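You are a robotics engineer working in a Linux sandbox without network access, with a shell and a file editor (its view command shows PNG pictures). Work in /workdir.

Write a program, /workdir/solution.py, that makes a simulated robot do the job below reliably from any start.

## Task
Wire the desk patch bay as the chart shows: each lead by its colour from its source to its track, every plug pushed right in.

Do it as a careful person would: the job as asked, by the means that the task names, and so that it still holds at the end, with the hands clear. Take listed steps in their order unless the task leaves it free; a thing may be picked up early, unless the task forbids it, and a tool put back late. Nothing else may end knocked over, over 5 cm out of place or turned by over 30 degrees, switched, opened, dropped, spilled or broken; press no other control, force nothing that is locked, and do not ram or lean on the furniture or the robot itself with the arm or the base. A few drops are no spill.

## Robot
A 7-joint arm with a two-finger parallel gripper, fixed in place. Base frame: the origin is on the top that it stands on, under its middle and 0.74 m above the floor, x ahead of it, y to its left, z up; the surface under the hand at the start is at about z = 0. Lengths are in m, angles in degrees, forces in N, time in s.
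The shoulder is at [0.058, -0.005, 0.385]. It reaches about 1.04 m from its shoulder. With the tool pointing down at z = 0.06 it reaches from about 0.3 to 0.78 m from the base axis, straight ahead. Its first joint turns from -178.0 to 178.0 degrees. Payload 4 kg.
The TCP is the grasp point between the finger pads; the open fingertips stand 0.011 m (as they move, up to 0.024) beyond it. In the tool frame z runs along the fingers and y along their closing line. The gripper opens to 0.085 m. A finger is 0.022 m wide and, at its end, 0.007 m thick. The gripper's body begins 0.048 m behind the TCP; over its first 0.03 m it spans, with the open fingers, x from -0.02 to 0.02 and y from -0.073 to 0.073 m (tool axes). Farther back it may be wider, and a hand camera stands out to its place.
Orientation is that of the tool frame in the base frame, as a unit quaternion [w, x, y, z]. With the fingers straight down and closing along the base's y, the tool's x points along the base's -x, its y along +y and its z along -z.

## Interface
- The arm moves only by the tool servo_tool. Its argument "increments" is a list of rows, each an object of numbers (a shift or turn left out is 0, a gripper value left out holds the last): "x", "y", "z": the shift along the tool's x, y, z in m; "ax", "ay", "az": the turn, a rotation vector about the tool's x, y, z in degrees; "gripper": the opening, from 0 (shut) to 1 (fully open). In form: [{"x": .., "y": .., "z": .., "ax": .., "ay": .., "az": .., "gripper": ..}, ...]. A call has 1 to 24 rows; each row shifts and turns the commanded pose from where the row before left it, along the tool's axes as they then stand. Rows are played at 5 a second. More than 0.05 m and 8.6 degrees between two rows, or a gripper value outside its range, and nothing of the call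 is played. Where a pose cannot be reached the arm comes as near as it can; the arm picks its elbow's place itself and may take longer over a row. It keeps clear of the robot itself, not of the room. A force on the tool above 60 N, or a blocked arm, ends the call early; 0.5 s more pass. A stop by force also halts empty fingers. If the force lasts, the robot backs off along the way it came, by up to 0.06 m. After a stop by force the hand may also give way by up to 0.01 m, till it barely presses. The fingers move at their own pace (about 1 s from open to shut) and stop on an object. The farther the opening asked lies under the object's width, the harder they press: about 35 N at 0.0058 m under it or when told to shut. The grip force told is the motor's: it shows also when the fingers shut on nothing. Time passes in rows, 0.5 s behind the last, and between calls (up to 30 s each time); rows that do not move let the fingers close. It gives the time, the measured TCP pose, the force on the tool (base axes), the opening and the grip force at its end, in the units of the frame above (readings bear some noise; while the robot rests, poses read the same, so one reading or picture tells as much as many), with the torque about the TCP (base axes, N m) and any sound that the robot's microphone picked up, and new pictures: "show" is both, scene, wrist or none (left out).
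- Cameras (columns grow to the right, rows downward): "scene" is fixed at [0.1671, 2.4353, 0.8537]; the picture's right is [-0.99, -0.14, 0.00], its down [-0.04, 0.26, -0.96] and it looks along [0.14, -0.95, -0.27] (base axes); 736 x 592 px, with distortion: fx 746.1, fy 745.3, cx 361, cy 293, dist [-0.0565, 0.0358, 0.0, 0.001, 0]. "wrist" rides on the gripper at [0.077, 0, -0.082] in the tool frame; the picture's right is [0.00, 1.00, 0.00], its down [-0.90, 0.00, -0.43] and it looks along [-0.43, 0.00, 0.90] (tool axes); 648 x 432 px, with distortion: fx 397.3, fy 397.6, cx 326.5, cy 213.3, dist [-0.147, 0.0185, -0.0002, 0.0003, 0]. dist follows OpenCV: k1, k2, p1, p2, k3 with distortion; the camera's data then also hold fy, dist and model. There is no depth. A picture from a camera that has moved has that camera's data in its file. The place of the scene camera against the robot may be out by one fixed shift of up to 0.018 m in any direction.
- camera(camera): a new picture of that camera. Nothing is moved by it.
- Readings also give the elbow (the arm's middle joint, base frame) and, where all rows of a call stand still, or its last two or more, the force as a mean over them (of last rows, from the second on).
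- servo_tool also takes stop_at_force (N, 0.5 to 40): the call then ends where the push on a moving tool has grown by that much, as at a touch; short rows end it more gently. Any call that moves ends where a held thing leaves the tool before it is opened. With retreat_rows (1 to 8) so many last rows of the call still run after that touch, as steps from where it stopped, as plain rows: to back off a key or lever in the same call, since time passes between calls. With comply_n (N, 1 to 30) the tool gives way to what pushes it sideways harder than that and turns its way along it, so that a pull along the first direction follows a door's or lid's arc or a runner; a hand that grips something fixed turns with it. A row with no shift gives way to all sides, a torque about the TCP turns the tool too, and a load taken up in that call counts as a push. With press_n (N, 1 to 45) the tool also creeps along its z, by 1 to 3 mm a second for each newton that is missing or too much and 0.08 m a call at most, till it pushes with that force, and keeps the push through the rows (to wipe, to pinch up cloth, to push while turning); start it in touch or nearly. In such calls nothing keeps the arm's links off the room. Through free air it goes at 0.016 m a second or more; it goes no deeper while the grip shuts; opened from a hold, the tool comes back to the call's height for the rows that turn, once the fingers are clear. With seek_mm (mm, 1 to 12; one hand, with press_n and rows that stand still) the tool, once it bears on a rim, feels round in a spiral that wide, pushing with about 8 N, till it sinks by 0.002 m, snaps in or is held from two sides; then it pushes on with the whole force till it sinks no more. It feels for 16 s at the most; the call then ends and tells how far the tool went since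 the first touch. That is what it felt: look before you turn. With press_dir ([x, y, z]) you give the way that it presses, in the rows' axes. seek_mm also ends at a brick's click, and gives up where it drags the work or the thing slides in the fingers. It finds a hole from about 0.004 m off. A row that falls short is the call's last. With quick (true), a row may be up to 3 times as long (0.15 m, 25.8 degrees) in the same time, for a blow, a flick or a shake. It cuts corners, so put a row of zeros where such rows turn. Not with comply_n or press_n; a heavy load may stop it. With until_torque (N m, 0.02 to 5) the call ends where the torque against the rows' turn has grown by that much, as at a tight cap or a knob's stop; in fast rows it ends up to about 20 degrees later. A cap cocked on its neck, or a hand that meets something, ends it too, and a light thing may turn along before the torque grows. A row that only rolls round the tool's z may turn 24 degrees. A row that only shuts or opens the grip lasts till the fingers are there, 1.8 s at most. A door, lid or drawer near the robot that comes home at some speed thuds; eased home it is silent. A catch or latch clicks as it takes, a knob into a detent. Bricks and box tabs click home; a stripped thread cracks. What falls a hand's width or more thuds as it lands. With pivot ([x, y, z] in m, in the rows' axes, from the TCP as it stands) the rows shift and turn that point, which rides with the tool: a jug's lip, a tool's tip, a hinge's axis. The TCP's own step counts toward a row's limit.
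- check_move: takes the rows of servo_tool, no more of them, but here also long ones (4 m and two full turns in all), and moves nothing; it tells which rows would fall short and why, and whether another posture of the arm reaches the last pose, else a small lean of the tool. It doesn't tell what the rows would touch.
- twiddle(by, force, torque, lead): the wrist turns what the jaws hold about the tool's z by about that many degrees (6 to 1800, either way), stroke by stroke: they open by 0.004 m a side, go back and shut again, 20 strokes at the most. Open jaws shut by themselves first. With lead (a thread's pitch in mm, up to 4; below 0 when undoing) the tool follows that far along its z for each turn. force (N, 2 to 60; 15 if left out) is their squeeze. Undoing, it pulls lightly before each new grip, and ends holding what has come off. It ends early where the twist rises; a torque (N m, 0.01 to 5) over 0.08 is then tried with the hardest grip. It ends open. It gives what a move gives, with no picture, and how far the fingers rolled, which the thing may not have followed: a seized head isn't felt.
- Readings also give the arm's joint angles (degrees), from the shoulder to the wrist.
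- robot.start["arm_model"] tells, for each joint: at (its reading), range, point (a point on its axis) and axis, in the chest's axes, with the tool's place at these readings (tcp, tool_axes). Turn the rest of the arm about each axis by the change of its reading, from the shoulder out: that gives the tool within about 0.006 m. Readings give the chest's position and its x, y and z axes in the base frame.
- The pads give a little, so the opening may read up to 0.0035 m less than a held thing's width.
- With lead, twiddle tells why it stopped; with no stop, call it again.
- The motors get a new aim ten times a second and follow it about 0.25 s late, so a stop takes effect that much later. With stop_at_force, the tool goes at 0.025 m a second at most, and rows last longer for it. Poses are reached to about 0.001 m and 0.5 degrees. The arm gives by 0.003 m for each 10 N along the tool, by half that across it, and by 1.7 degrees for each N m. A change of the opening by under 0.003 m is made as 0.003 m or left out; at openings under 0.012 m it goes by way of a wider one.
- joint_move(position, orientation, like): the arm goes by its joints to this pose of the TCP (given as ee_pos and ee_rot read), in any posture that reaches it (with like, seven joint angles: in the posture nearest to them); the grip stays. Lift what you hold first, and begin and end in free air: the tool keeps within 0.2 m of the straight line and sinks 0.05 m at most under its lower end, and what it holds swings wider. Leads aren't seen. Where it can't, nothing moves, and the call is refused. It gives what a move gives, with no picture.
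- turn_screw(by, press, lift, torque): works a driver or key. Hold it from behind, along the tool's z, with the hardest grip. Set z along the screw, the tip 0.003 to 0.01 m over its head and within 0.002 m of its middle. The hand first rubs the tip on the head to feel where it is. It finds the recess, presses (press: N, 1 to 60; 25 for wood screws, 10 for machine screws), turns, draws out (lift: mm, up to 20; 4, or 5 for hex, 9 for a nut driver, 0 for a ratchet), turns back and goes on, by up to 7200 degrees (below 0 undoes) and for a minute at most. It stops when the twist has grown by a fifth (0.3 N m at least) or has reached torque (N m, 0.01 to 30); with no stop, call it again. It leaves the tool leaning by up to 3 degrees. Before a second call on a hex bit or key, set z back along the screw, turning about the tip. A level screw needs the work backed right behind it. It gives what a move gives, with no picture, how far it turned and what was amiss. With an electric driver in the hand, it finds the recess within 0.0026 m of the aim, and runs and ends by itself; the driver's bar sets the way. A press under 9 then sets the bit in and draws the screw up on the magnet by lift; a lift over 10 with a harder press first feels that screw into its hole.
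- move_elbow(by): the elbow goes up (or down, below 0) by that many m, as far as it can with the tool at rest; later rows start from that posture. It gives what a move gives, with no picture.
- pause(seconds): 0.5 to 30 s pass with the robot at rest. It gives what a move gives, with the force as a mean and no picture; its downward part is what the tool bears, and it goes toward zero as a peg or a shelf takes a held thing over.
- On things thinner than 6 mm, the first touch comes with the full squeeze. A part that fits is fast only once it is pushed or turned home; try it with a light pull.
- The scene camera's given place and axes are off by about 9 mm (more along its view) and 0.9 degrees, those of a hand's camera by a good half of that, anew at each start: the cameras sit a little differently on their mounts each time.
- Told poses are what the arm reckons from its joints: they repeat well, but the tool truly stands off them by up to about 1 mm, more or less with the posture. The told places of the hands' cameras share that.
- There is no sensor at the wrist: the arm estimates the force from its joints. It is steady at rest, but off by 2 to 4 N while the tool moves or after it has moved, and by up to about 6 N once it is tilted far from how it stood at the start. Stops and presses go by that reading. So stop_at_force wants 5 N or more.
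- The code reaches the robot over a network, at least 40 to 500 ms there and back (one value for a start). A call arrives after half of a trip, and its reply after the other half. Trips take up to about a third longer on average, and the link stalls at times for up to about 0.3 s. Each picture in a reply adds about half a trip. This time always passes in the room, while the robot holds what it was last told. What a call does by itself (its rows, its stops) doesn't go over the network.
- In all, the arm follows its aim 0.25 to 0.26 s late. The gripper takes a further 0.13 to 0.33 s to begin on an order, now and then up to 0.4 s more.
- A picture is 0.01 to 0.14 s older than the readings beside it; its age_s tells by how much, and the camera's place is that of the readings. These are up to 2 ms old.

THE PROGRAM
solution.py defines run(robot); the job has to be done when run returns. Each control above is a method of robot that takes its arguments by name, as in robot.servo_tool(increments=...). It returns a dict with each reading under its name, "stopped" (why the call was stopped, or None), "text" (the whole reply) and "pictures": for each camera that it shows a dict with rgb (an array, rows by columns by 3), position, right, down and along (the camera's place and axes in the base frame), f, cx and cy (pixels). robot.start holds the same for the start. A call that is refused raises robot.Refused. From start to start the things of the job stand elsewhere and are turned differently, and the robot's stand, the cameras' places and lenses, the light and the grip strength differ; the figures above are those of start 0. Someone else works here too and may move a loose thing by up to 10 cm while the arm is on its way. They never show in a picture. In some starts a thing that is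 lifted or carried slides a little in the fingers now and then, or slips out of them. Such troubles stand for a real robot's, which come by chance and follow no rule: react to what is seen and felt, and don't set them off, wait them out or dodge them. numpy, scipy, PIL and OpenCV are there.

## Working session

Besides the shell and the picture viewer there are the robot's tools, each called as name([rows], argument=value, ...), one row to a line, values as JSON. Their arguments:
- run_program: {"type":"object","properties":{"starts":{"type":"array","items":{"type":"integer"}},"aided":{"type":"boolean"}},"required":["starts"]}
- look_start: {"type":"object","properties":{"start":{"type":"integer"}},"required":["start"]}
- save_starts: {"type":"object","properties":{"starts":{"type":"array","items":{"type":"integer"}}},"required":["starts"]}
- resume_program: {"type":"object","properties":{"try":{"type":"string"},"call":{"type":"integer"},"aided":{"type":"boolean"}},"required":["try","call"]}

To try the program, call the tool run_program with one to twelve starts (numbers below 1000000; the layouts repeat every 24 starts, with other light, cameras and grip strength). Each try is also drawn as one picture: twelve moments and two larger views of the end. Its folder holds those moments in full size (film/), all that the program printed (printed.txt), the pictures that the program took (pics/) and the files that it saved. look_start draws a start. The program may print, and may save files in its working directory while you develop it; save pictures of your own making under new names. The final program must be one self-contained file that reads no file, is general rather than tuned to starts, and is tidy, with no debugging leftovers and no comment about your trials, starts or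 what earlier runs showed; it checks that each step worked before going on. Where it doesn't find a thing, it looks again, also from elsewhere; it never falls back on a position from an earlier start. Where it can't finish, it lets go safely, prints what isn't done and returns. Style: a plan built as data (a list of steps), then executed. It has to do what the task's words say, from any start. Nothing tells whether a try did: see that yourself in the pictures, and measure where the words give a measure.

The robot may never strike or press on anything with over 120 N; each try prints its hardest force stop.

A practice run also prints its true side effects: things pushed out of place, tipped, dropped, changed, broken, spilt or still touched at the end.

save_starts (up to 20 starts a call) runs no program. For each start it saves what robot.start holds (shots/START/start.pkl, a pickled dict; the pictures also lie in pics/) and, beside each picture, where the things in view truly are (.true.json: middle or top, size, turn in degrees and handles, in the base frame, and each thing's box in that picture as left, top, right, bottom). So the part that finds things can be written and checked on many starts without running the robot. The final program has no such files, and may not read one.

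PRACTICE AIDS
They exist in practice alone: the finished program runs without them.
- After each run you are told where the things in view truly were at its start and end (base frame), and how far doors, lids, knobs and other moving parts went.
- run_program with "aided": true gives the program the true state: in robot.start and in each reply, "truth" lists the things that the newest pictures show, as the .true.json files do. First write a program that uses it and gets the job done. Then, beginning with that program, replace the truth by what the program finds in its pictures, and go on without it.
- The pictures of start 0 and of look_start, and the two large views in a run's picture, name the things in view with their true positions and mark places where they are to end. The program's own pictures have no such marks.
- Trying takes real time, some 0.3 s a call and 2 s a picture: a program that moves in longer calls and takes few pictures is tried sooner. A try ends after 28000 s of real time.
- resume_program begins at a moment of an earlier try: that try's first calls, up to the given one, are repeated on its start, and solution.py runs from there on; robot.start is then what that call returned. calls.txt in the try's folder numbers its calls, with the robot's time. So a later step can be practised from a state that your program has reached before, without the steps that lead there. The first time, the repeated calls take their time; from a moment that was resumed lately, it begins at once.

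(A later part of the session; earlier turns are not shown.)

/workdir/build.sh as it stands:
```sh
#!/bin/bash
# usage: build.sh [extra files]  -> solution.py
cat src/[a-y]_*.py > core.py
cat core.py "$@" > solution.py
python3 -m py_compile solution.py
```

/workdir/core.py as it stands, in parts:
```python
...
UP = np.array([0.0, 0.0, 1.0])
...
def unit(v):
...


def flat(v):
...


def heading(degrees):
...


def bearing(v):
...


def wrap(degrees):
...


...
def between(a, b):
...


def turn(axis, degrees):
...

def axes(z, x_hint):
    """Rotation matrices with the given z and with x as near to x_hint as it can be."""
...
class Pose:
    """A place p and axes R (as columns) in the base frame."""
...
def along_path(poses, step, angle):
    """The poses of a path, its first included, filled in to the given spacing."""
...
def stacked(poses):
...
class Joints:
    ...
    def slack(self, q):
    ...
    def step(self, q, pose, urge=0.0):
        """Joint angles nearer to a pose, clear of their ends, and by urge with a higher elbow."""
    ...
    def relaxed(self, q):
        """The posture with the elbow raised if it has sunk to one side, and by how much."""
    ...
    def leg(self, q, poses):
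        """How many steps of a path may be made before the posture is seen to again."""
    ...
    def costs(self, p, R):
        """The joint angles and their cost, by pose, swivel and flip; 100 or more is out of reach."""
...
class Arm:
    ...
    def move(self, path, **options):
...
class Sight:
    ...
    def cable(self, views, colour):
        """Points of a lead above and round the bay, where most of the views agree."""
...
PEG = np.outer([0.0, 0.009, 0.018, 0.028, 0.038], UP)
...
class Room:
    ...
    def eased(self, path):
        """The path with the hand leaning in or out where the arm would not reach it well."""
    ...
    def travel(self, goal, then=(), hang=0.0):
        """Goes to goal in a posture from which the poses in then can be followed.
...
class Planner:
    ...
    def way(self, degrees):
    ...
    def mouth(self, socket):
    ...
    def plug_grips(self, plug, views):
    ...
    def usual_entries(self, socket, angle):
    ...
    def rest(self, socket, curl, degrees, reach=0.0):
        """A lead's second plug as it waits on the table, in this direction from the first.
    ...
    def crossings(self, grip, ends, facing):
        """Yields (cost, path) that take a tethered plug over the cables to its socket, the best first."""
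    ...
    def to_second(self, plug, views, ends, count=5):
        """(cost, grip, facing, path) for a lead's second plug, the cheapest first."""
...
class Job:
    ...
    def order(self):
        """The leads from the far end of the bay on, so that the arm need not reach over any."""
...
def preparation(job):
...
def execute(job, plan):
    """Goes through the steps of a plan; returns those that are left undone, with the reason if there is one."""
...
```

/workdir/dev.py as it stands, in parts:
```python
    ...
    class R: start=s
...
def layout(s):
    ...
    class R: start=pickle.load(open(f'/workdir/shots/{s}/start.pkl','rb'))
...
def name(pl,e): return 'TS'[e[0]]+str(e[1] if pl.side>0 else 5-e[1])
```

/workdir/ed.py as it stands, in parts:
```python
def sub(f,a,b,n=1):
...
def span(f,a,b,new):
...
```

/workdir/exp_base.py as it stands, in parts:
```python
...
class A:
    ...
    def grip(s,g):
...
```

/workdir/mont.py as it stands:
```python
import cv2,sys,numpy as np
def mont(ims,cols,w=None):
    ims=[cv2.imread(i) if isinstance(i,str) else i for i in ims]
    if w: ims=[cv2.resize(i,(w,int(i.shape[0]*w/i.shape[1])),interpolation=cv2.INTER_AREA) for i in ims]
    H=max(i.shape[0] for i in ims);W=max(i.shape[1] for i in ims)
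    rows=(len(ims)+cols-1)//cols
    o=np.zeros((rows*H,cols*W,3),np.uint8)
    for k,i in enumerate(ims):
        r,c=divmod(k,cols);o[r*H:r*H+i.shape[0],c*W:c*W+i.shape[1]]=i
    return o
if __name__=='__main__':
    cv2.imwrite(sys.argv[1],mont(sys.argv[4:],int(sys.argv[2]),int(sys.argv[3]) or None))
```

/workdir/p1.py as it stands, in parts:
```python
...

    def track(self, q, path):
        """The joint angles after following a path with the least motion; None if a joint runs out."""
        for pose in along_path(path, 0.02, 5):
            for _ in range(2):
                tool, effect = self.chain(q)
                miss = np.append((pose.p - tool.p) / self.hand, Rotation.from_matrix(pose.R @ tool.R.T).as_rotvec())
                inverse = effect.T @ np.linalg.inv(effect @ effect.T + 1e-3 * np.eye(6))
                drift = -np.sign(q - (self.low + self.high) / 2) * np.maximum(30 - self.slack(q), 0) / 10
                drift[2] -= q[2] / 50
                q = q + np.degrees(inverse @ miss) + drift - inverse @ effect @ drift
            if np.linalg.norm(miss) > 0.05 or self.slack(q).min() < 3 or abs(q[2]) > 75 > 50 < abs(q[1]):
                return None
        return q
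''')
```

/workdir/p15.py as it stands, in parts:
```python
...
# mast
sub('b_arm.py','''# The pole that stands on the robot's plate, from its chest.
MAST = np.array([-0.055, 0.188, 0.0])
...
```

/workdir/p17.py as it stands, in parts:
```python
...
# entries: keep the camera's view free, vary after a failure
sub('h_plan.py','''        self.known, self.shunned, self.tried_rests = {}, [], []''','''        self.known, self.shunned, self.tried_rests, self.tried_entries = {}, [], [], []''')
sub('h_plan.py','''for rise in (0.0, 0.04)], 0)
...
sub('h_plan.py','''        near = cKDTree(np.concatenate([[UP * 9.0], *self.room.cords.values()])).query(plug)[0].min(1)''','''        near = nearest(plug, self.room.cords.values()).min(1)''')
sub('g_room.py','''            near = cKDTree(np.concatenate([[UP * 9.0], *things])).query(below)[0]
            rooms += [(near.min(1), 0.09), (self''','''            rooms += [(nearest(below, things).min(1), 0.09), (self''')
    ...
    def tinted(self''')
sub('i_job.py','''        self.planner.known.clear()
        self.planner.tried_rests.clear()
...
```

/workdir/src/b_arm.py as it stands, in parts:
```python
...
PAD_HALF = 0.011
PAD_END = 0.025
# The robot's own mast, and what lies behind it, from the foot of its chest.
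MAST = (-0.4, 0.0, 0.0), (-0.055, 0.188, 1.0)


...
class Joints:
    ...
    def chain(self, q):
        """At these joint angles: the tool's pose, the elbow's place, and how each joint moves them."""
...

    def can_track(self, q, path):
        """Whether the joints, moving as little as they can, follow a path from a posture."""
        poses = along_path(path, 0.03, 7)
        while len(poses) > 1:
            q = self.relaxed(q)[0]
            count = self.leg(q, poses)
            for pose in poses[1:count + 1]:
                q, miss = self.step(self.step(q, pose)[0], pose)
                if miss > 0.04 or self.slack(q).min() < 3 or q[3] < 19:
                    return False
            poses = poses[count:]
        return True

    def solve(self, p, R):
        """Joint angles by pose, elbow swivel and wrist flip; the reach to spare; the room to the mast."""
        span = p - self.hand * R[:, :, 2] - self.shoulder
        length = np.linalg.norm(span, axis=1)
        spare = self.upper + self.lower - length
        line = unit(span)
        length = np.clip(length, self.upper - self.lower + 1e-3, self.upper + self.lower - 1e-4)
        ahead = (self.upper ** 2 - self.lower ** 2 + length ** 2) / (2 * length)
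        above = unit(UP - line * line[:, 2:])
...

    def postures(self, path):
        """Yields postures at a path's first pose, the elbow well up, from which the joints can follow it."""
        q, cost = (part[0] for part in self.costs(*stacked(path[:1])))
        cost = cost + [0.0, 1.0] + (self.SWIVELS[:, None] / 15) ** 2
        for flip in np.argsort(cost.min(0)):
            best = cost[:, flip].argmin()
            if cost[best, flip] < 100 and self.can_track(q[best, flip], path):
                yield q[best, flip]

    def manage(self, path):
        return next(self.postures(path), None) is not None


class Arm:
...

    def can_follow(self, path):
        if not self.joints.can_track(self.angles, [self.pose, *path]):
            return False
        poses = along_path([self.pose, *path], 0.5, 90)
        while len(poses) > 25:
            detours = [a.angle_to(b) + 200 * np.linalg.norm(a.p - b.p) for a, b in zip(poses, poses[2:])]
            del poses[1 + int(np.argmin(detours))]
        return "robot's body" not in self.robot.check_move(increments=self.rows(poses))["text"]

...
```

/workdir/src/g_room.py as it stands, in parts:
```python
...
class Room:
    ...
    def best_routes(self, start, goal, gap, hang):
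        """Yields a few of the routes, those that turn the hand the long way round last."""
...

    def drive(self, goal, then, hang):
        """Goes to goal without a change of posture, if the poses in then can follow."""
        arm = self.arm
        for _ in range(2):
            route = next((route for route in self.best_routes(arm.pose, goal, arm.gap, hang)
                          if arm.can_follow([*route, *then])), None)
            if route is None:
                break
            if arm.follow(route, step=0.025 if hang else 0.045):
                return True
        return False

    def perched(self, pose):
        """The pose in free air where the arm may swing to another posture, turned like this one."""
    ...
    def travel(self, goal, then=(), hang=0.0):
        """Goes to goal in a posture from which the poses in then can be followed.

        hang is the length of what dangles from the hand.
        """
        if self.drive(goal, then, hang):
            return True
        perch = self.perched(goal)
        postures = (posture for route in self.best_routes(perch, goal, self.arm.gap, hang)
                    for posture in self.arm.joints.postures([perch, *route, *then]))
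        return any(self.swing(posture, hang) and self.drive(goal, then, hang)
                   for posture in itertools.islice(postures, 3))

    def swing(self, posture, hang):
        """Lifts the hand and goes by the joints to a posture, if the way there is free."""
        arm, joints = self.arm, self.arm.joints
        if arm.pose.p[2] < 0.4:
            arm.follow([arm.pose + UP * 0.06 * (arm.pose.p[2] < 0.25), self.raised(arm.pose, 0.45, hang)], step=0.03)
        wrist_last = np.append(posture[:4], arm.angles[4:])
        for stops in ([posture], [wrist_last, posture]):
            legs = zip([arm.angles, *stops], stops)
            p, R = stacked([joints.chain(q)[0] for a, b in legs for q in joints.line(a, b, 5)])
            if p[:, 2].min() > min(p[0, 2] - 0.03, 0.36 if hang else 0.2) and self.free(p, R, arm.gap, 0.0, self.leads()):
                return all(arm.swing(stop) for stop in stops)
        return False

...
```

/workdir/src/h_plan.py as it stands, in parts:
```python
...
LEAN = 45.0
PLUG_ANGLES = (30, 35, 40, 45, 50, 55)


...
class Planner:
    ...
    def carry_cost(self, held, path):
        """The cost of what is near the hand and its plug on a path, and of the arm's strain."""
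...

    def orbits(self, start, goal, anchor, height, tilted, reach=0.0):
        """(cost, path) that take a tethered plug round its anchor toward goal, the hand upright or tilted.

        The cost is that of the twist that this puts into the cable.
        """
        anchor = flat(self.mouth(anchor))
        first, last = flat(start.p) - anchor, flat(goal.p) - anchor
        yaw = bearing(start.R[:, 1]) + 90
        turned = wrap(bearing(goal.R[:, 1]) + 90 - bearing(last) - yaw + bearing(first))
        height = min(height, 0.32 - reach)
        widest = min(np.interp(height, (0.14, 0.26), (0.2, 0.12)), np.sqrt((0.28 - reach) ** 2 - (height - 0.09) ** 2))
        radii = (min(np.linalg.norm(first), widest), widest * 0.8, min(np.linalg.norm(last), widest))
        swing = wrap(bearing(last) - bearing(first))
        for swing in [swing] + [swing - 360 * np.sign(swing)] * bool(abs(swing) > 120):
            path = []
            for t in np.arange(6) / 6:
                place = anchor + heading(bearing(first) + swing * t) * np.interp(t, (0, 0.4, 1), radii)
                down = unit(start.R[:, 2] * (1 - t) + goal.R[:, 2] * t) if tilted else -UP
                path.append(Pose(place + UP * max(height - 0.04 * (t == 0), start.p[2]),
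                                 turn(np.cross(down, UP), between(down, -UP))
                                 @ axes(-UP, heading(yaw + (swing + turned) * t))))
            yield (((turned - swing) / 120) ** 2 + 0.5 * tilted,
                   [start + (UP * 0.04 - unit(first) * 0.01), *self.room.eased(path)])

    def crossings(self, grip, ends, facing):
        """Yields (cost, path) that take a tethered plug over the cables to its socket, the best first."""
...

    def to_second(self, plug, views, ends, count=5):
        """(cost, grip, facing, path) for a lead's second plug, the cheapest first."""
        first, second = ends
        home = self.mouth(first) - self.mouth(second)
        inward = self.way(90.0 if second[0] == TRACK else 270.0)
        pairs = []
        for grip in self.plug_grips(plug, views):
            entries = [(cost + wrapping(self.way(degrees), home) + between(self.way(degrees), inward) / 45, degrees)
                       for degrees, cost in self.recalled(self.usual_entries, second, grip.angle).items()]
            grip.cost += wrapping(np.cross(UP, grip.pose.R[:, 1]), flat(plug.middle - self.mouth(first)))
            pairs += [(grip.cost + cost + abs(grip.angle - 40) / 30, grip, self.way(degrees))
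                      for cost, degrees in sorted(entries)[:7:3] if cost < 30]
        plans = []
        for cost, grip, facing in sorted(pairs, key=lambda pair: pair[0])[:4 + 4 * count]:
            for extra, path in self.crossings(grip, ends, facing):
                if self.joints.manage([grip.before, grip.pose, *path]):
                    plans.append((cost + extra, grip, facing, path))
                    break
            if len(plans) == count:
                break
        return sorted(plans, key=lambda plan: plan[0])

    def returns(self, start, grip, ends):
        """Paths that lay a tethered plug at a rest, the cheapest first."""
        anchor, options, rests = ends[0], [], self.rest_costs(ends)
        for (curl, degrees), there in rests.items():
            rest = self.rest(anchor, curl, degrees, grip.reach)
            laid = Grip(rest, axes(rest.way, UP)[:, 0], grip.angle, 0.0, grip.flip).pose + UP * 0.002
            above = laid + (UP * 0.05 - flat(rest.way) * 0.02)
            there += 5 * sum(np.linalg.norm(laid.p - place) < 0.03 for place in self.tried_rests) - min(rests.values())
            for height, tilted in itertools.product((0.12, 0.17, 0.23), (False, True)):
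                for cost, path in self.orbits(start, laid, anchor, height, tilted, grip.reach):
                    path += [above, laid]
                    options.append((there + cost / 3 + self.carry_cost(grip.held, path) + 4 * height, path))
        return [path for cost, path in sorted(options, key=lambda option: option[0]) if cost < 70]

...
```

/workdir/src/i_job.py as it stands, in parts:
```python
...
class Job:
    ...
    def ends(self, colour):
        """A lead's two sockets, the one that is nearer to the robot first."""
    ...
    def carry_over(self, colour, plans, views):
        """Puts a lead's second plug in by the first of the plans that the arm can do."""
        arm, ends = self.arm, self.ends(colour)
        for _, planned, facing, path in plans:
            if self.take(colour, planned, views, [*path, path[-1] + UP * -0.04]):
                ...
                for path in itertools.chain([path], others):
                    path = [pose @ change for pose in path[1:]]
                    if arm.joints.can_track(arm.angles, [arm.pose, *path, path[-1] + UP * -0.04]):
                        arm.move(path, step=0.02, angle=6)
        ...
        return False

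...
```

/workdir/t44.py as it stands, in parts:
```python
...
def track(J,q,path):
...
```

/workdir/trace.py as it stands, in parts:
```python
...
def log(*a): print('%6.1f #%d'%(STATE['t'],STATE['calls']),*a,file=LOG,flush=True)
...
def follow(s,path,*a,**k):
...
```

```bash
cd /workdir && cat > t61.py <<'EOF'
from dev import *
import sys
def why(J,q,path,verbose=False):
    poses = along_path(path, 0.03, 7);n=0
    while len(poses) > 1:
        q = J.relaxed(q)[0]
        count = J.leg(q, poses)
        for pose in poses[1:count + 1]:
            q, miss = J.step(J.step(q, pose)[0], pose);n+=1
            if verbose and n%3==0: print('   ',n,np.int32(q),'%.3f'%miss,np.round(pose.p,2),int(between(pose.R[:,2],-UP)))
            if miss > 0.04 or J.slack(q).min() < 3 or q[3] < 19: return n,np.int32(q),round(miss,3)
        poses = poses[count:]
    return 'ok'
if __name__=='__main__':
    s,nm,curl,D=int(sys.argv[1]),sys.argv[2],int(sys.argv[3]),float(sys.argv[4])
    arm,room,sight,pl,E=layout(s);J=arm.joints
    for e in E:
        if name(pl,e[0])==nm: break
        for x in e: room.pegs[x]=pl.mouth(x)+PEG
    plug=pl.rest(e[0],curl,D);first=True
    for g in pl.plug_grips(plug,()):
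        en=pl.usual_entries(e[1],g.angle);print('grip',g.angle,round(g.cost,1),[(k,round(float(v),1)) for k,v in sorted(en.items(),key=lambda x:x[1])[:12:3]])
        for c,path in list(pl.crossings(g,e,pl.way(270.)))[::3]:
            P=[g.before,g.pose,*path];q,cost=(x[0] for x in J.costs(*stacked(P[:1])))
            for f in (0,1): print('  ',round(c,1),np.int32(q[6,f]),round(cost[6,f],1),why(J,q[6,f],P,first and g.angle==40))
            first=first and g.angle!=40
EOF
timeout 300 python3 t61.py 2 T4 1 255; tail -8 t60.txt
```

```text
grip 55 0.0 [(230, 101.3), (235, 101.6), (215, 101.7), (80, 102.0)]
   1.2 [-10  49   0 131  90  34 178] 101.1 (1, array([-10,  53,   0, 131,  95,  34, 172], dtype=int32), np.float64(0.006))
   1.2 [-10  49   0 131 -89 -34  -1] 0.0 (30, array([ -37,   53,  -42,   90, -137,  -52,  174], dtype=int32), np.float64(0.001))
   1.9 [-10  49   0 131  90  34 178] 101.1 (1, array([-10,  53,   0, 131,  95,  34, 172], dtype=int32), np.float64(0.006))
   1.9 [-10  49   0 131 -89 -34  -1] 0.0 (26, array([  -5,   63,  -18,   64, -140,  -84,  173], dtype=int32), np.float64(0.002))
grip 50 0.1 [(260, 0.9), (250, 1.2), (280, 2.0), (225, 101.1)]
   0.5 [ -5  52   0 131  88  39 174] 101.0 (6, array([-10,  51,   2, 130,  94,  31, 175], dtype=int32), np.float64(0.012))
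   0.5 [ -5  52   0 131 -91 -39  -5] 0.0 (30, array([ -37,   53,  -42,   91, -137,  -53,  174], dtype=int32), np.float64(0.001))
   1.5 [ -5  52   0 131  88  39 174] 101.0 (6, array([ -4,  53,   2, 129,  87,  37, 175], dtype=int32), np.float64(0.005))
   1.5 [ -5  52   0 131 -91 -39  -5] 0.0 (26, array([  -4,   63,  -16,   63, -140,  -84,  173], dtype=int32), np.float64(0.002))
grip 45 0.2 [(265, 0.0), (275, 0.1), (250, 0.7), (290, 1.9)]
   0.5 [ -1  56   0 129  85  44 171] 0.9 (6, array([ -6,  54,   1, 130,  92,  37, 172], dtype=int32), np.float64(0.009))
   0.5 [ -1  56   0 129 -94 -44  -8] 0.0 (31, array([ -38,   53,  -43,   91, -136,  -53,  174], dtype=int32), np.float64(0.001))
   1.3 [ -1  56   0 129  85  44 171] 0.9 (6, array([ -1,  56,   1, 128,  85,  43, 172], dtype=int32), np.float64(0.004))
   1.3 [ -1  56   0 129 -94 -44  -8] 0.0 (26, array([  -3,   64,  -16,   62, -140,  -85,  173], dtype=int32), np.float64(0.002))
grip 40 0.4 [(260, 0.0), (275, 0.0), (285, 0.4), (250, 0.6)]
    3 [  0  69   2 124  91  46 161] 0.003 [ 0.33 -0.24  0.03] 50
    6 [ -3  58   0 128  89  42 169] 0.007 [ 0.34 -0.23  0.07] 43
   0.5 [  2  60   0 127  82  48 170] 0.8 (7, array([ -8,  53,   0, 130,  91,  37, 173], dtype=int32), np.float64(0.009))
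    3 [  0  69   2 124 -88 -46 -18] 0.003 [ 0.33 -0.24  0.03] 50
    6 [ -2  58   1 128 -90 -42 -10] 0.007 [ 0.34 -0.23  0.07] 43
    9 [-18  45   0 131 -90 -25   8] 0.017 [ 0.34 -0.22  0.09] 25
    12 [ -47   41  -19  126 -122  -21   56] 0.024 [ 0.34 -0.22  0.1 ] 6
    15 [ -61   43  -37  117 -132  -34   81] 0.003 [ 0.37 -0.22  0.12] 0
    18 [ -51   41  -28  109 -148  -37  112] 0.001 [ 0.42 -0.22  0.15] 0
    21 [ -49   45  -33  103 -144  -42  124] 0.001 [ 0.46 -0.21  0.15] 0
    24 [ -47   48  -38   98 -140  -47  136] 0.001 [ 0.5  -0.19  0.15] 0
    27 [ -38   47  -30   95 -148  -45  158] 0.001 [ 0.52 -0.17  0.15] 0
    30 [ -38   50  -37   92 -141  -50  168] 0.001 [ 0.55 -0.14  0.15] 0
   0.5 [  2  60   0 127 -97 -48  -9] 0.0 (32, array([ -38,   53,  -42,   91, -136,  -52,  174], dtype=int32), np.float64(0.001))
   1.3 [  2  60   0 127  82  48 170] 0.8 (7, array([  1,  56,   0, 127,  80,  49, 174], dtype=int32), np.float64(0.003))
   1.3 [  2  60   0 127 -97 -48  -9] 0.0 (26, array([  -4,   61,  -16,   65, -140,  -81,  172], dtype=int32), np.float64(0.002))
grip 35 0.5 [(260, 0.0), (275, 0.0), (285, 0.2), (105, 0.2)]
   0.4 [  6  64   0 125  78  52 169] 0.8 (8, array([-11,  51,  -1, 130,  91,  35, 176], dtype=int32), np.float64(0.012))
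   0.4 [   6   64    0  125 -101  -52  -10] 0.0 (32, array([ -38,   53,  -43,   92, -136,  -52,  174], dtype=int32), np.float64(0.001))
   1.3 [  6  64   0 125  78  52 169] 0.8 (7, array([  3,  60,  -1, 125,  78,  54, 172], dtype=int32), np.float64(0.003))
   1.3 [   6   64    0  125 -101  -52  -10] 0.0 (26, array([  -5,   59,  -15,   69, -142,  -76,  172], dtype=int32), np.float64(0.002))
grip 30 0.7 [(80, 0.0), (100, 0.0), (270, 0.0), (90, 0.1)]
   0.4 [  9  68   0 122  75  56 168] 0.8 (8, array([ -7,  54,  -2, 129,  89,  41, 172], dtype=int32), np.float64(0.01))
   0.4 [   9   68    0  122 -104  -56  -11] 0.0 (34, array([ -40,   55,  -49,   91, -130,  -56,  175], dtype=int32), np.float64(0.001))
   1.2 [  9  68   0 122  75  56 168] 0.8 (8, array([  2,  60,  -3, 121,  75,  60, 182], dtype=int32), np.float64(0.006))
   1.2 [   9   68    0  122 -104  -56  -11] 0.0 (26, array([  -6,   57,  -15,   73, -143,  -71,  172], dtype=int32), np.float64(0.002))
18 T5[ 0.38 -0.26] -258:4  -268:4  -278:4  -288:4  +235:35 +245:35 +255:35 +265:36 +275:36 32s
19 T4[ 0.38 -0.26] +235:35 +245:35 +255:35 +265:36 +275:36 15s
19 T5[ 0.38 -0.26] -258:4  -268:13 -278:29 -288:37 +235:27 +245:35 +255:35 +265:36 +275:36 9s
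20 T4[ 0.38 -0.27] +235:35 +245:35 +255:35 +265:36 +275:28 20s
20 T5[ 0.38 -0.27] -258:4  -268:4  -278:4  -288:4  +235:35 +245:35 +255:35 +265:36 +275:36 31s

22 T4[ 0.42 -0.21] +235:35 +245:35 +255:35 +265:36 +275:28 20s
22 T5[ 0.42 -0.21] -258:4  -268:3  -278:4  -288:4  +235:10 +245:27 +255:35 +265:36 +275:36 26s
```

```bash
cd /workdir && pkill -f t60.py; cat > p18.py <<'EOF'
from ed import *
sub('b_arm.py','''    def can_track(self, q, path):
        """Whether the joints, moving as little as they can, follow a path from a posture."""''','''    def can_track(self, q, path, margin=3.0):
        """Whether the joints, moving as little as they can, follow a path from a posture."""''')
sub('b_arm.py','self.slack(q).min() < 3 or q[3] < 19','self.slack(q).min() < 3 or self.slack(q)[4::2].min() < margin or q[3] < 19')
sub('b_arm.py','    def postures(self, path):','    def postures(self, path, margin=3.0):')
sub('b_arm.py','self.can_track(q[best, flip], path):','self.can_track(q[best, flip], path, margin):')
sub('b_arm.py','''        return next(self.postures(path), None) is not None
''','''        return next(self.postures(path, 10.0), None) is not None

    def bent_over(self, pose):
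        """Two poses at the same place: with the wrist straight, and with it bent the other way."""
        straight = pose.R[:, 2]
        for _ in range(5):
            q = self.solve(pose.p[None], axes(straight, pose.R[:, 0])[None])[0][0, len(self.SWIVELS) // 2, 0]
            straight = unit(straight + self.chain(q * (np.arange(7) < 5))[0].R[:, 2])
        axis, degrees = np.cross(pose.R[:, 2], straight), between(pose.R[:, 2], straight)
        return [Pose(pose.p, turn(axis, degrees + more) @ pose.R) for more in (0, 20)]
''')
span('h_plan.py','    def orbits','    def to_second','''    def orbits(self, start, goal, anchor, height, style, reach=0.0):
        """(cost, path) that take a tethered plug round its anchor toward goal; see STYLES.

        The cost is mostly that of the twist that this puts into the cable.
        """
        anchor, (tilted, bent_over) = flat(self.mouth(anchor)), style
        first, last = flat(start.p) - anchor, flat(goal.p) - anchor
        height = min(height, 0.32 - reach)
        widest = min(np.interp(height, (0.14, 0.26), (0.2, 0.12)), np.sqrt((0.28 - reach) ** 2 - (height - 0.09) ** 2))
        radii = (min(np.linalg.norm(first), widest), widest * 0.8, min(np.linalg.norm(last), widest))
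        lift = [start + (UP * 0.04 - unit(first) * 0.01)]
        start = Pose(anchor + unit(first) * radii[0] + UP * max(height - 0.04, start.p[2]), start.R)
        if bent_over:
            lift += self.joints.bent_over(start)
        down, yaw = lift[-1].R[:, 2], bearing(lift[-1].R[:, 1]) + 90
        turned = wrap(bearing(goal.R[:, 1]) + 90 - bearing(last) - yaw + bearing(first))
        swing = wrap(bearing(last) - bearing(first))
        for swing in [swing] + [swing - 360 * np.sign(swing)] * bool(abs(swing) > 120):
            path = []
            for t in np.arange(int(bent_over), 6) / 6:
                place = anchor + heading(bearing(first) + swing * t) * np.interp(t, (0, 0.4, 1), radii)
                z = unit(down * (1 - t) + goal.R[:, 2] * t) if tilted else -UP
                path.append(Pose(place + UP * max(height * (t > 0), start.p[2]),
                                 turn(np.cross(z, UP), between(z, -UP))
                                 @ axes(-UP, heading(yaw + (swing + turned) * t))))
            yield ((turned - swing) / 120) ** 2 + 0.5 * tilted + 0.5 * bent_over, lift + self.room.eased(path)

    def crossings(self, grip, ends, facing):
        """Yields (cost, path) that take a tethered plug over the cables to its socket, the best first."""
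        for style in STYLES:
            options = []
            for top, aside in itertools.product((0.1, 0.135, 0.17, 0.205), (0.04, 0.01)):
                lean = max(grip.angle - 35, 10) if style[0] else LEAN
                descent = self.descent(grip.held, self.mouth(ends[1]), facing, top, aside, lean)
                for cost, path in self.orbits(grip.pose, descent[0], ends[0], top + 0.045, style):
                    cost += self.carry_cost(grip.held, path + descent[:3]) + 8 * top - 20 * aside
                    options.append((cost, path + descent))
            yield from (option for option in sorted(options, key=lambda option: option[0])[:2] if option[0] < 50)

''')
sub('h_plan.py','''PLUG_ANGLES = (30, 35, 40, 45, 50, 55)
''','''PLUG_ANGLES = (30, 35, 40, 45, 50)
# Ways to carry a tethered plug: with the hand tilted or upright, and with the wrist first bent
# over the other way or not. That frees it where it would else run into the end of its range.
STYLES = ((False, False), (False, True), (True, False), (True, True))
''')
sub('h_plan.py','''            for height, tilted in itertools.product((0.12, 0.17, 0.23), (False, True)):
                for cost, path in self.orbits(start, laid, anchor, height, tilted, grip.reach):''','''            for height, style in itertools.product((0.12, 0.17, 0.23), STYLES[:3]):
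                for cost, path in self.orbits(start, laid, anchor, height, style, grip.reach):''')
sub('i_job.py','path = [pose @ change for pose in path[1:]]','path = path[1:-4] + [pose @ change for pose in path[-4:]]')
EOF
python3 p18.py && ./build.sh trace.py && timeout 300 python3 t61.py 2 T4 1 255 | sed 's/np.float64//; s/, dtype=int32//' | awk '/grip 40/,/grip 35/'; sed -i 's/for c,path in list(pl.crossings(g,e,pl.way(270.)))\[::3\]/for c,path in list(pl.crossings(g,e,pl.way(270.)))[::2]/' t61.py; timeout 400 python3 t60.py T4 T5
```

```text
grip 40 0.4 [(260, 0.0), (275, 0.0), (285, 0.4), (250, 0.6)]
    3 [  0  69   2 124  91  46 161] 0.003 [ 0.33 -0.24  0.03] 50
    6 [ -3  58   0 128  89  42 169] 0.007 [ 0.34 -0.23  0.07] 43
   0.5 [  2  60   0 127  82  48 170] 0.8 (7, array([ -8,  53,   0, 130,  91,  37, 173]), (0.009))
    3 [  0  69   2 124 -88 -46 -18] 0.003 [ 0.33 -0.24  0.03] 50
    6 [ -2  58   1 128 -90 -42 -10] 0.007 [ 0.34 -0.23  0.07] 43
    9 [-18  45   0 131 -90 -25   8] 0.017 [ 0.34 -0.22  0.09] 25
    12 [ -47   41  -19  126 -122  -21   56] 0.024 [ 0.34 -0.22  0.1 ] 6
    15 [ -61   43  -37  117 -132  -34   81] 0.003 [ 0.37 -0.22  0.12] 0
    18 [ -51   41  -28  109 -148  -37  112] 0.001 [ 0.42 -0.22  0.15] 0
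    21 [ -49   45  -33  103 -144  -42  124] 0.001 [ 0.46 -0.21  0.15] 0
    24 [ -47   48  -38   98 -140  -47  136] 0.001 [ 0.5  -0.19  0.15] 0
    27 [ -38   47  -30   95 -148  -45  158] 0.001 [ 0.52 -0.17  0.15] 0
    30 [ -38   50  -37   92 -141  -50  168] 0.001 [ 0.55 -0.14  0.15] 0
   0.5 [  2  60   0 127 -97 -48  -9] 0.0 (32, array([ -38,   53,  -42,   91, -136,  -52,  174]), (0.001))
   1.5 [  2  60   0 127  82  48 170] 0.8 (14, array([-53,  39,  -5, 127, 138, -13, 172]), (0.012))
   1.5 [  2  60   0 127 -97 -48  -9] 0.0 ok
   2.0 [  2  60   0 127  82  48 170] 0.8 (14, array([-53,  39,  -5, 127, 138, -13, 172]), (0.012))
   2.0 [  2  60   0 127 -97 -48  -9] 0.0 ok
grip 35 0.5 [(260, 0.0), (275, 0.0), (285, 0.2), (105, 0.2)]
 0 T4[ 0.42 -0.21] +235:1  +245:1  +255:2  +265:2  +275:3  4s
 0 T5[ 0.42 -0.21] -258:13 -268:29 -278:29 -288:12 +235:2  +245:2  +255:3  +265:11 +275:28 48s
 1 T4[ 0.48 -0.27] +235:2  +245:2  +255:2  +265:2  +275:3  4s
 1 T5[ 0.48 -0.27] -258:4  -268:3  -278:12 -288:21 +235:2  +245:2  +255:2  +265:3  +275:4  20s
 2 T4[ 0.38 -0.26] +235:1  +245:1  +255:2  +265:2  +275:12 14s
 2 T5[ 0.38 -0.26] -258:29 -268:29 -278:12 -288:12 +235:2  +245:2  +255:11 +265:28 +275:36 66s
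 3 T4[ 0.38 -0.27] +235:1  +245:1  +255:2  +265:2  +275:12 13s
 3 T5[ 0.38 -0.27] -258:29 -268:29 -278:12 -288:12 +235:2  +245:2  +255:11 +265:28 +275:36 68s
 4 T4[ 0.39 -0.27] +235:1  +245:1  +255:2  +265:2  +275:11 13s
 4 T5[ 0.39 -0.27] -258:29 -268:29 -278:12 -288:12 +235:2  +245:2  +255:3  +265:11 +275:28 61s
 5 T4[ 0.44 -0.27] +235:2  +245:1  +255:2  +265:2  +275:3  4s
 5 T5[ 0.44 -0.27] -258:4  -268:12 -278:20 -288:21 +235:2  +245:2  +255:2  +265:3  +275:12 39s
 6 T4[ 0.47 -0.16] +235:1  +245:1  +255:2  +265:2  +275:3  4s
 6 T5[ 0.47 -0.16] -258:4  -268:4  -278:13 -288:29 +235:2  +245:2  +255:2  +265:3  +275:4  29s
 7 T4[ 0.44 -0.16] +235:1  +245:1  +255:2  +265:2  +275:3  3s
 7 T5[ 0.44 -0.16] -258:4  -268:13 -278:29 -288:29 +235:2  +245:2  +255:3  +265:3  +275:12 39s
 8 T4[ 0.34 -0.27] +235:2  +245:2  +255:10 +265:27 +275:36 31s
 8 T5[ 0.34 -0.27] -258:21 -268:12 -278:4  -288:12 +235:11 +245:27 +255:35 +265:36 +275:36 73s
 9 T4[ 0.38 -0.27] +235:1  +245:1  +255:2  +265:2  +275:12 13s
 9 T5[ 0.38 -0.27] -258:29 -268:29 -278:12 -288:12 +235:2  +245:2  +255:11 +265:28 +275:36 64s
10 T4[ 0.41 -0.26] +235:1  +245:1  +255:2  +265:2  +275:3  4s
10 T5[ 0.41 -0.26] -258:13 -268:29 -278:29 -288:12 +235:2  +245:2  +255:2  +265:11 +275:28 56s
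11 T4[ 0.18 -0.25] +235:35 +245:35 +255:35 +265:36 +275:36 0s
11 T5[ 0.18 -0.25] -258:38 -268:37 -278:37 -288:37 +235:35 +245:35 +255:35 +265:36 +275:36 0s
12 T4[ 0.38 -0.25] +235:1  +245:1  +255:2  +265:11 +275:28 2s
12 T5[ 0.38 -0.25] -258:29 -268:37 -278:37 -288:37 +235:2  +245:10 +255:27 +265:36 +275:36 19s
13 T4[ 0.38 -0.25] +235:1  +245:1  +255:2  +265:11 +275:28 3s
13 T5[ 0.38 -0.25] -258:14 -268:29 -278:37 -288:37 +235:2  +245:10 +255:27 +265:36 +275:36 19s
```

```bash
cd /workdir && timeout 300 python3 t61.py 8 T5 1 250 | sed 's/np.float64//; s/, dtype=int32//' | grep -v "^    "; timeout 300 python3 t61.py 2 T5 -1 265 | sed 's/np.float64//; s/, dtype=int32//' | grep -v "^    " | awk '/grip 40/,/grip 35/'
```

```text
grip 35 0.6 [(260, 0.0), (275, 0.0), (285, 0.2), (85, 0.5)]
   2.3 [ -20   66    0  134  -79   48 -154] 0.5 (9, array([   0,   35,    1,  141,  -76,   28, -185]), (0.026))
   2.3 [-20  66   0 134 100 -48  25] 0.1 (35, array([  46,   33,   68,  112,  142,  -54, -174]), (0.003))
   1.9 [ -20   66    0  134  -79   48 -154] 0.5 (8, array([ -16,   58,    0,  133,  -75,   50, -172]), (0.007))
   1.9 [-20  66   0 134 100 -48  25] 0.1 (29, array([   0,   51,   26,   85,  145,  -75, -174]), (0.002))
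grip 40 0.6 [(260, 0.0), (275, 0.0), (255, 0.3), (70, 0.6)]
   2.3 [ -16   62    0  137  -85   45 -153] 0.7 (8, array([  -4,   42,   -1,  141,  -86,   29, -172]), (0.017))
   2.3 [-16  62   0 137  94 -45  26] 0.3 (35, array([  43,   34,   66,  110,  142,  -57, -174]), (0.002))
   2.0 [ -16   62    0  137  -85   45 -153] 0.7 (8, array([ -13,   54,    0,  135,  -77,   45, -174]), (0.005))
   2.0 [-16  62   0 137  94 -45  26] 0.3 (29, array([  -2,   54,   25,   80,  145,  -80, -174]), (0.002))
grip 30 0.7 [(260, 0.0), (275, 0.0), (85, 0.0), (255, 0.2)]
   2.0 [ -23   70    0  130  -73   51 -156] 0.5 (10, array([   0,   38,   -1,  142,  -84,   25, -179]), (0.02))
   2.0 [-23  70   0 130 106 -51  23] 0.0 (37, array([  50,   37,   70,  119,  135,  -43, -175]), (0.005))
   1.8 [ -23   70    0  130  -73   51 -156] 0.5 (9, array([ -14,   57,    3,  129,  -71,   56, -183]), (0.008))
   1.8 [-23  70   0 130 106 -51  23] 0.0 (29, array([   2,   49,   27,   90,  145,  -69, -173]), (0.003))
grip 45 0.7 [(265, 0.0), (280, 0.0), (255, 0.3), (245, 1.0)]
   2.2 [ -11   58    0  140  -91   42 -152] 0.9 (8, array([ -11,   51,   -1,  136,  -79,   41, -176]), (0.007))
   2.2 [-11  58   0 140  88 -42  27] 0.5 (29, array([  -4,   57,   24,   76,  145,  -85, -175]), (0.002))
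grip 40 0.6 [(260, 0.0), (275, 0.0), (255, 0.3), (250, 0.6)]
   0.7 [  -7   61    0  100   27   65 -169] 0.8 ok
   0.7 [  -7   61    0  100 -152  -65   10] 0.4 (42, array([ -36,   48,  -52,  109, -127,  -45,  174]), (0.002))
   1.4 [  -7   61    0  100   27   65 -169] 0.8 ok
   1.4 [  -7   61    0  100 -152  -65   10] 0.4 (35, array([  -2,   60,  -28,   71, -143,  -86,  178]), (0.001))
grip 35 0.7 [(260, 0.0), (275, 0.0), (285, 0.2), (100, 0.5)]
```

```bash
cd /workdir && cat > p19.py <<'EOF'
from ed import *
span('b_arm.py','    def can_track','    def solve','''    def track(self, q, path):
        """How many degrees the wrist has to spare as the joints follow a path from a posture; 0 if they can't."""
        poses, spare = along_path(path, 0.03, 7), 180.0
        while len(poses) > 1:
            q = self.relaxed(q)[0]
            count = self.leg(q, poses)
            for pose in poses[1:count + 1]:
                q, miss = self.step(self.step(q, pose)[0], pose)
                if miss > 0.04 or self.slack(q).min() < 3 or q[3] < 19:
                    return 0.0
                spare = min(spare, *self.slack(q)[[4, 6]])
            poses = poses[count:]
        return spare

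''')
sub('b_arm.py','    def postures(self, path, margin=3.0):','    def postures(self, path, margin):')
sub('b_arm.py','self.can_track(q[best, flip], path, margin):','self.track(q[best, flip], path) > margin:')
sub('b_arm.py','''    def manage(self, path):
        return next(self.postures(path, 10.0), None) is not None''','''    def manage(self, path, margin=0.0):
        return next(self.postures(path, margin), None) is not None''')
sub('b_arm.py','''    def can_follow(self, path):
        if not self.joints.can_track(self.angles, [self.pose, *path]):''','''    def can_follow(self, path, margin=0.0):
        if self.joints.track(self.angles, [self.pose, *path]) <= margin:''')
sub('b_arm.py','''PAD_END = 0.025
''','''PAD_END = 0.025
# Degrees that the wrist's joints should keep from their ends.
COMFORT = 10.0
''')
sub('i_job.py','arm.joints.can_track(','arm.joints.track(')
sub('g_room.py','def drive(self, goal, then, hang):','def drive(self, goal, then, hang, margin=0.0):')
sub('g_room.py','if arm.can_follow([*route, *then])), None)','if arm.can_follow([*route, *then], margin)), None)')
span('g_room.py','        if self.drive(goal, then, hang):\n            return True\n        perch','    def swing','''        perch = self.perched(goal)
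        for margin in (COMFORT, 0.0) if then else (0.0,):
            postures = (posture for route in self.best_routes(perch, goal, self.arm.gap, hang)
                        for posture in self.arm.joints.postures([perch, *route, *then], margin))
            if self.drive(goal, then, hang, margin) or any(self.swing(posture, hang) and self.drive(goal, then, hang)
                                                           for posture in itertools.islice(postures, 2)):
                return True
        return False

''')
span('h_plan.py','        lift = [start + (UP','    def crossings','''        yaw = bearing(start.R[:, 1]) + 90
        turned = wrap(bearing(goal.R[:, 1]) + 90 - bearing(last) - yaw + bearing(first))
        swing, shares = wrap(bearing(last) - bearing(first)), np.arange(6) / 6
        for swing in [swing] + [swing - 360 * np.sign(swing)] * bool(abs(swing) > 120):
            places = anchor + heading(bearing(first) + swing * shares) * np.interp(shares, (0, 0.4, 1), radii)[:, None]
            places[:, 2] = np.maximum(height - 0.04 * (shares == 0), start.p[2])
            lift, skip = [start + (UP * 0.04 - unit(first) * 0.01)], 0
            if bent_over:
                skip = 1 + np.sum(np.linalg.norm(flat(places[:2] - self.joints.shoulder), axis=1) < 0.36)
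                lift += [Pose(places[skip - 1], start.R), *self.joints.bent_over(Pose(places[skip - 1], start.R))]
            path = []
            for t, place in zip(shares[skip:], places[skip:]):
                down = unit(lift[-1].R[:, 2] * (1 - t) + goal.R[:, 2] * t) if tilted else -UP
                path.append(Pose(place, turn(np.cross(down, UP), between(down, -UP))
                                 @ axes(-UP, heading(yaw + (swing + turned) * t))))
            yield ((turned - swing) / 120) ** 2 + 0.5 * tilted + 0.5 * bent_over, lift + self.room.eased(path)

''')
span('h_plan.py','''            for extra, path in self.crossings(grip, ends, facing):''','''            if len(plans) == count''','''            options = []
            for extra, path in self.crossings(grip, ends, facing):
                whole = [grip.before, grip.pose, *path]
                if self.joints.manage(whole):
                    easy = self.joints.manage(whole, COMFORT)
                    options.append((cost + extra + 6 * (not easy), grip, facing, path))
                    if easy:
                        break
            plans += sorted(options, key=lambda plan: plan[0])[:1]
''')
EOF
python3 p19.py && ./build.sh trace.py && (timeout 560 python3 t60.py T4 T5)
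```

```text
 0 T4[ 0.42 -0.21] +235:1  +245:1  +255:2  +265:2  +275:3  6s
 0 T5[ 0.42 -0.21] -258:4  -268:4  -278:4  -288:4  +235:2  +245:2  +255:2  +265:3  +275:4  14s
 1 T4[ 0.48 -0.27] +235:2  +245:2  +255:2  +265:2  +275:3  6s
 1 T5[ 0.48 -0.27] -258:4  -268:4  -278:5  -288:7  +235:2  +245:2  +255:2  +265:3  +275:4  13s
 2 T4[ 0.38 -0.26] +235:1  +245:1  +255:2  +265:2  +275:3  5s
 2 T5[ 0.38 -0.26] -258:8  -268:8  -278:5  -288:6  +235:2  +245:2  +255:2  +265:3  +275:4  14s
 3 T4[ 0.38 -0.27] +235:1  +245:1  +255:2  +265:2  +275:3  5s
 3 T5[ 0.38 -0.27] -258:9  -268:8  -278:5  -288:6  +235:2  +245:2  +255:2  +265:3  +275:4  14s
 4 T4[ 0.39 -0.27] +235:1  +245:1  +255:2  +265:2  +275:3  6s
 4 T5[ 0.39 -0.27] -258:7  -268:6  -278:4  -288:6  +235:2  +245:2  +255:2  +265:3  +275:4  17s
 5 T4[ 0.44 -0.27] +235:1  +245:1  +255:2  +265:2  +275:3  8s
 5 T5[ 0.44 -0.27] -258:5  -268:8  -278:8  -288:7  +235:2  +245:2  +255:2  +265:3  +275:4  18s
 6 T4[ 0.47 -0.16] +235:1  +245:1  +255:2  +265:2  +275:3  8s
 6 T5[ 0.47 -0.16] -258:4  -268:3  -278:5  -288:9  +235:2  +245:2  +255:2  +265:3  +275:4  14s
 7 T4[ 0.44 -0.16] +235:1  +245:1  +255:2  +265:2  +275:3  6s
 7 T5[ 0.44 -0.16] -258:4  -268:5  -278:7  -288:6  +235:2  +245:2  +255:2  +265:3  +275:4  15s
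 8 T4[ 0.34 -0.27] +235:2  +245:1  +255:2  +265:2  +275:3  5s
 8 T5[ 0.34 -0.27] -258:7  -268:5  -278:5  -288:9  +235:2  +245:2  +255:2  +265:3  +275:12 29s
 9 T4[ 0.38 -0.27] +235:1  +245:1  +255:2  +265:2  +275:3  6s
 9 T5[ 0.38 -0.27] -258:8  -268:8  -278:5  -288:6  +235:2  +245:2  +255:2  +265:3  +275:4  16s
10 T4[ 0.41 -0.26] +235:1  +245:1  +255:2  +265:2  +275:3  5s
10 T5[ 0.41 -0.26] -258:8  -268:10 -278:8  -288:7  +235:2  +245:2  +255:2  +265:3  +275:4  18s
11 T4[ 0.18 -0.25] +235:35 +245:35 +255:35 +265:36 +275:36 0s
11 T5[ 0.18 -0.25] -258:38 -268:37 -278:37 -288:37 +235:35 +245:35 +255:35 +265:36 +275:36 0s
12 T4[ 0.38 -0.25] +235:1  +245:1  +255:2  +265:11 +275:28 5s
12 T5[ 0.38 -0.25] -258:8  -268:15 -278:29 -288:37 +235:2  +245:10 +255:27 +265:36 +275:36 7s
13 T4[ 0.38 -0.25] +235:1  +245:1  +255:2  +265:11 +275:28 3s
13 T5[ 0.38 -0.25] -258:8  -268:15 -278:29 -288:37 +235:2  +245:10 +255:27 +265:36 +275:36 10s
14 T4[ 0.44 -0.27] +235:1  +245:1  +255:2  +265:2  +275:3  5s
14 T5[ 0.44 -0.27] -258:5  -268:8  -278:8  -288:7  +235:2  +245:2  +255:2  +265:3  +275:4  15s
15 T4[ 0.43 -0.25] +235:1  +245:1  +255:2  +265:2  +275:4  5s
15 T5[ 0.43 -0.25] -258:5  -268:8  -278:8  -288:14 +235:2  +245:2  +255:2  +265:11 +275:28 12s
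16 T4[ 0.44 -0.27] +235:1  +245:1  +255:2  +265:2  +275:3  5s
16 T5[ 0.44 -0.27] -258:5  -268:8  -278:8  -288:7  +235:2  +245:2  +255:2  +265:3  +275:4  16s
17 T4[ 0.34 -0.26] +235:2  +245:1  +255:2  +265:2  +275:3  6s
17 T5[ 0.34 -0.26] -258:7  -268:5  -278:5  -288:9  +235:3  +245:2  +255:2  +265:3  +275:4  22s
18 T4[ 0.38 -0.26] +235:1  +245:1  +255:2  +265:2  +275:3  6s
18 T5[ 0.38 -0.26] -258:8  -268:8  -278:5  -288:6  +235:2  +245:2  +255:2  +265:3  +275:4  19s
19 T4[ 0.38 -0.26] +235:1  +245:1  +255:2  +265:11 +275:29 4s
19 T5[ 0.38 -0.26] -258:9  -268:17 -278:31 -288:37 +235:2  +245:10 +255:27 +265:36 +275:36 9s
20 T4[ 0.38 -0.27] +235:1  +245:1  +255:2  +265:2  +275:3  9s
20 T5[ 0.38 -0.27] -258:8  -268:8  -278:5  -288:6  +235:2  +245:2  +255:2  +265:3  +275:4  17s

22 T4[ 0.42 -0.21] +235:1  +245:1  +255:2  +265:2  +275:3  6s
22 T5[ 0.42 -0.21] -258:4  -268:5  -278:7  -288:5  +235:2  +245:2  +255:2  +265:3  +275:4  15s
23 T4[ 0.44 -0.27] +235:1  +245:1  +255:2  +265:2  +275:3  6s
23 T5[ 0.44 -0.27] -258:5  -268:8  -278:8  -288:7  +235:2  +245:2  +255:2  +265:3  +275:4  17s
```

```bash
cd /workdir && cat > e20.py <<'EOF'
def _run(robot):
    job=Job(robot);execute(job,preparation(job)[:3]);arm,pl,J=job.arm,job.planner,job.arm.joints
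    pl.taken=np.zeros((300,300),bool)
    for colour,curl,D in ((job.order()[3],1,250),(job.order()[2],-1,280),(job.order()[5],1,245),(job.order()[0],-1,280),(job.order()[5],1,265)):
        e=job.ends(colour);plans=pl.to_second(pl.rest(e[0],curl,D),(),e,1)
        if not plans: log('no plan');continue
        c,g,f,path=plans[0];up=UP*.05;P=[p+up for p in [g.before,g.pose,*path]]
        log('PLAN',colour,D,c,len(path))
        try:
            if not job.room.travel(P[0],P[1:]): continue
            arm.move(P[1:3],step=.015);log('at grip',arm.angles,'spare',J.track(arm.angles,P[2:]))
            log('follow',arm.follow(P[3:],step=.02,angle=6),arm.angles)
        except Halted as x: log('halted',x)
EOF
./build.sh trace.py e20.py
```

```text
(no output)
```

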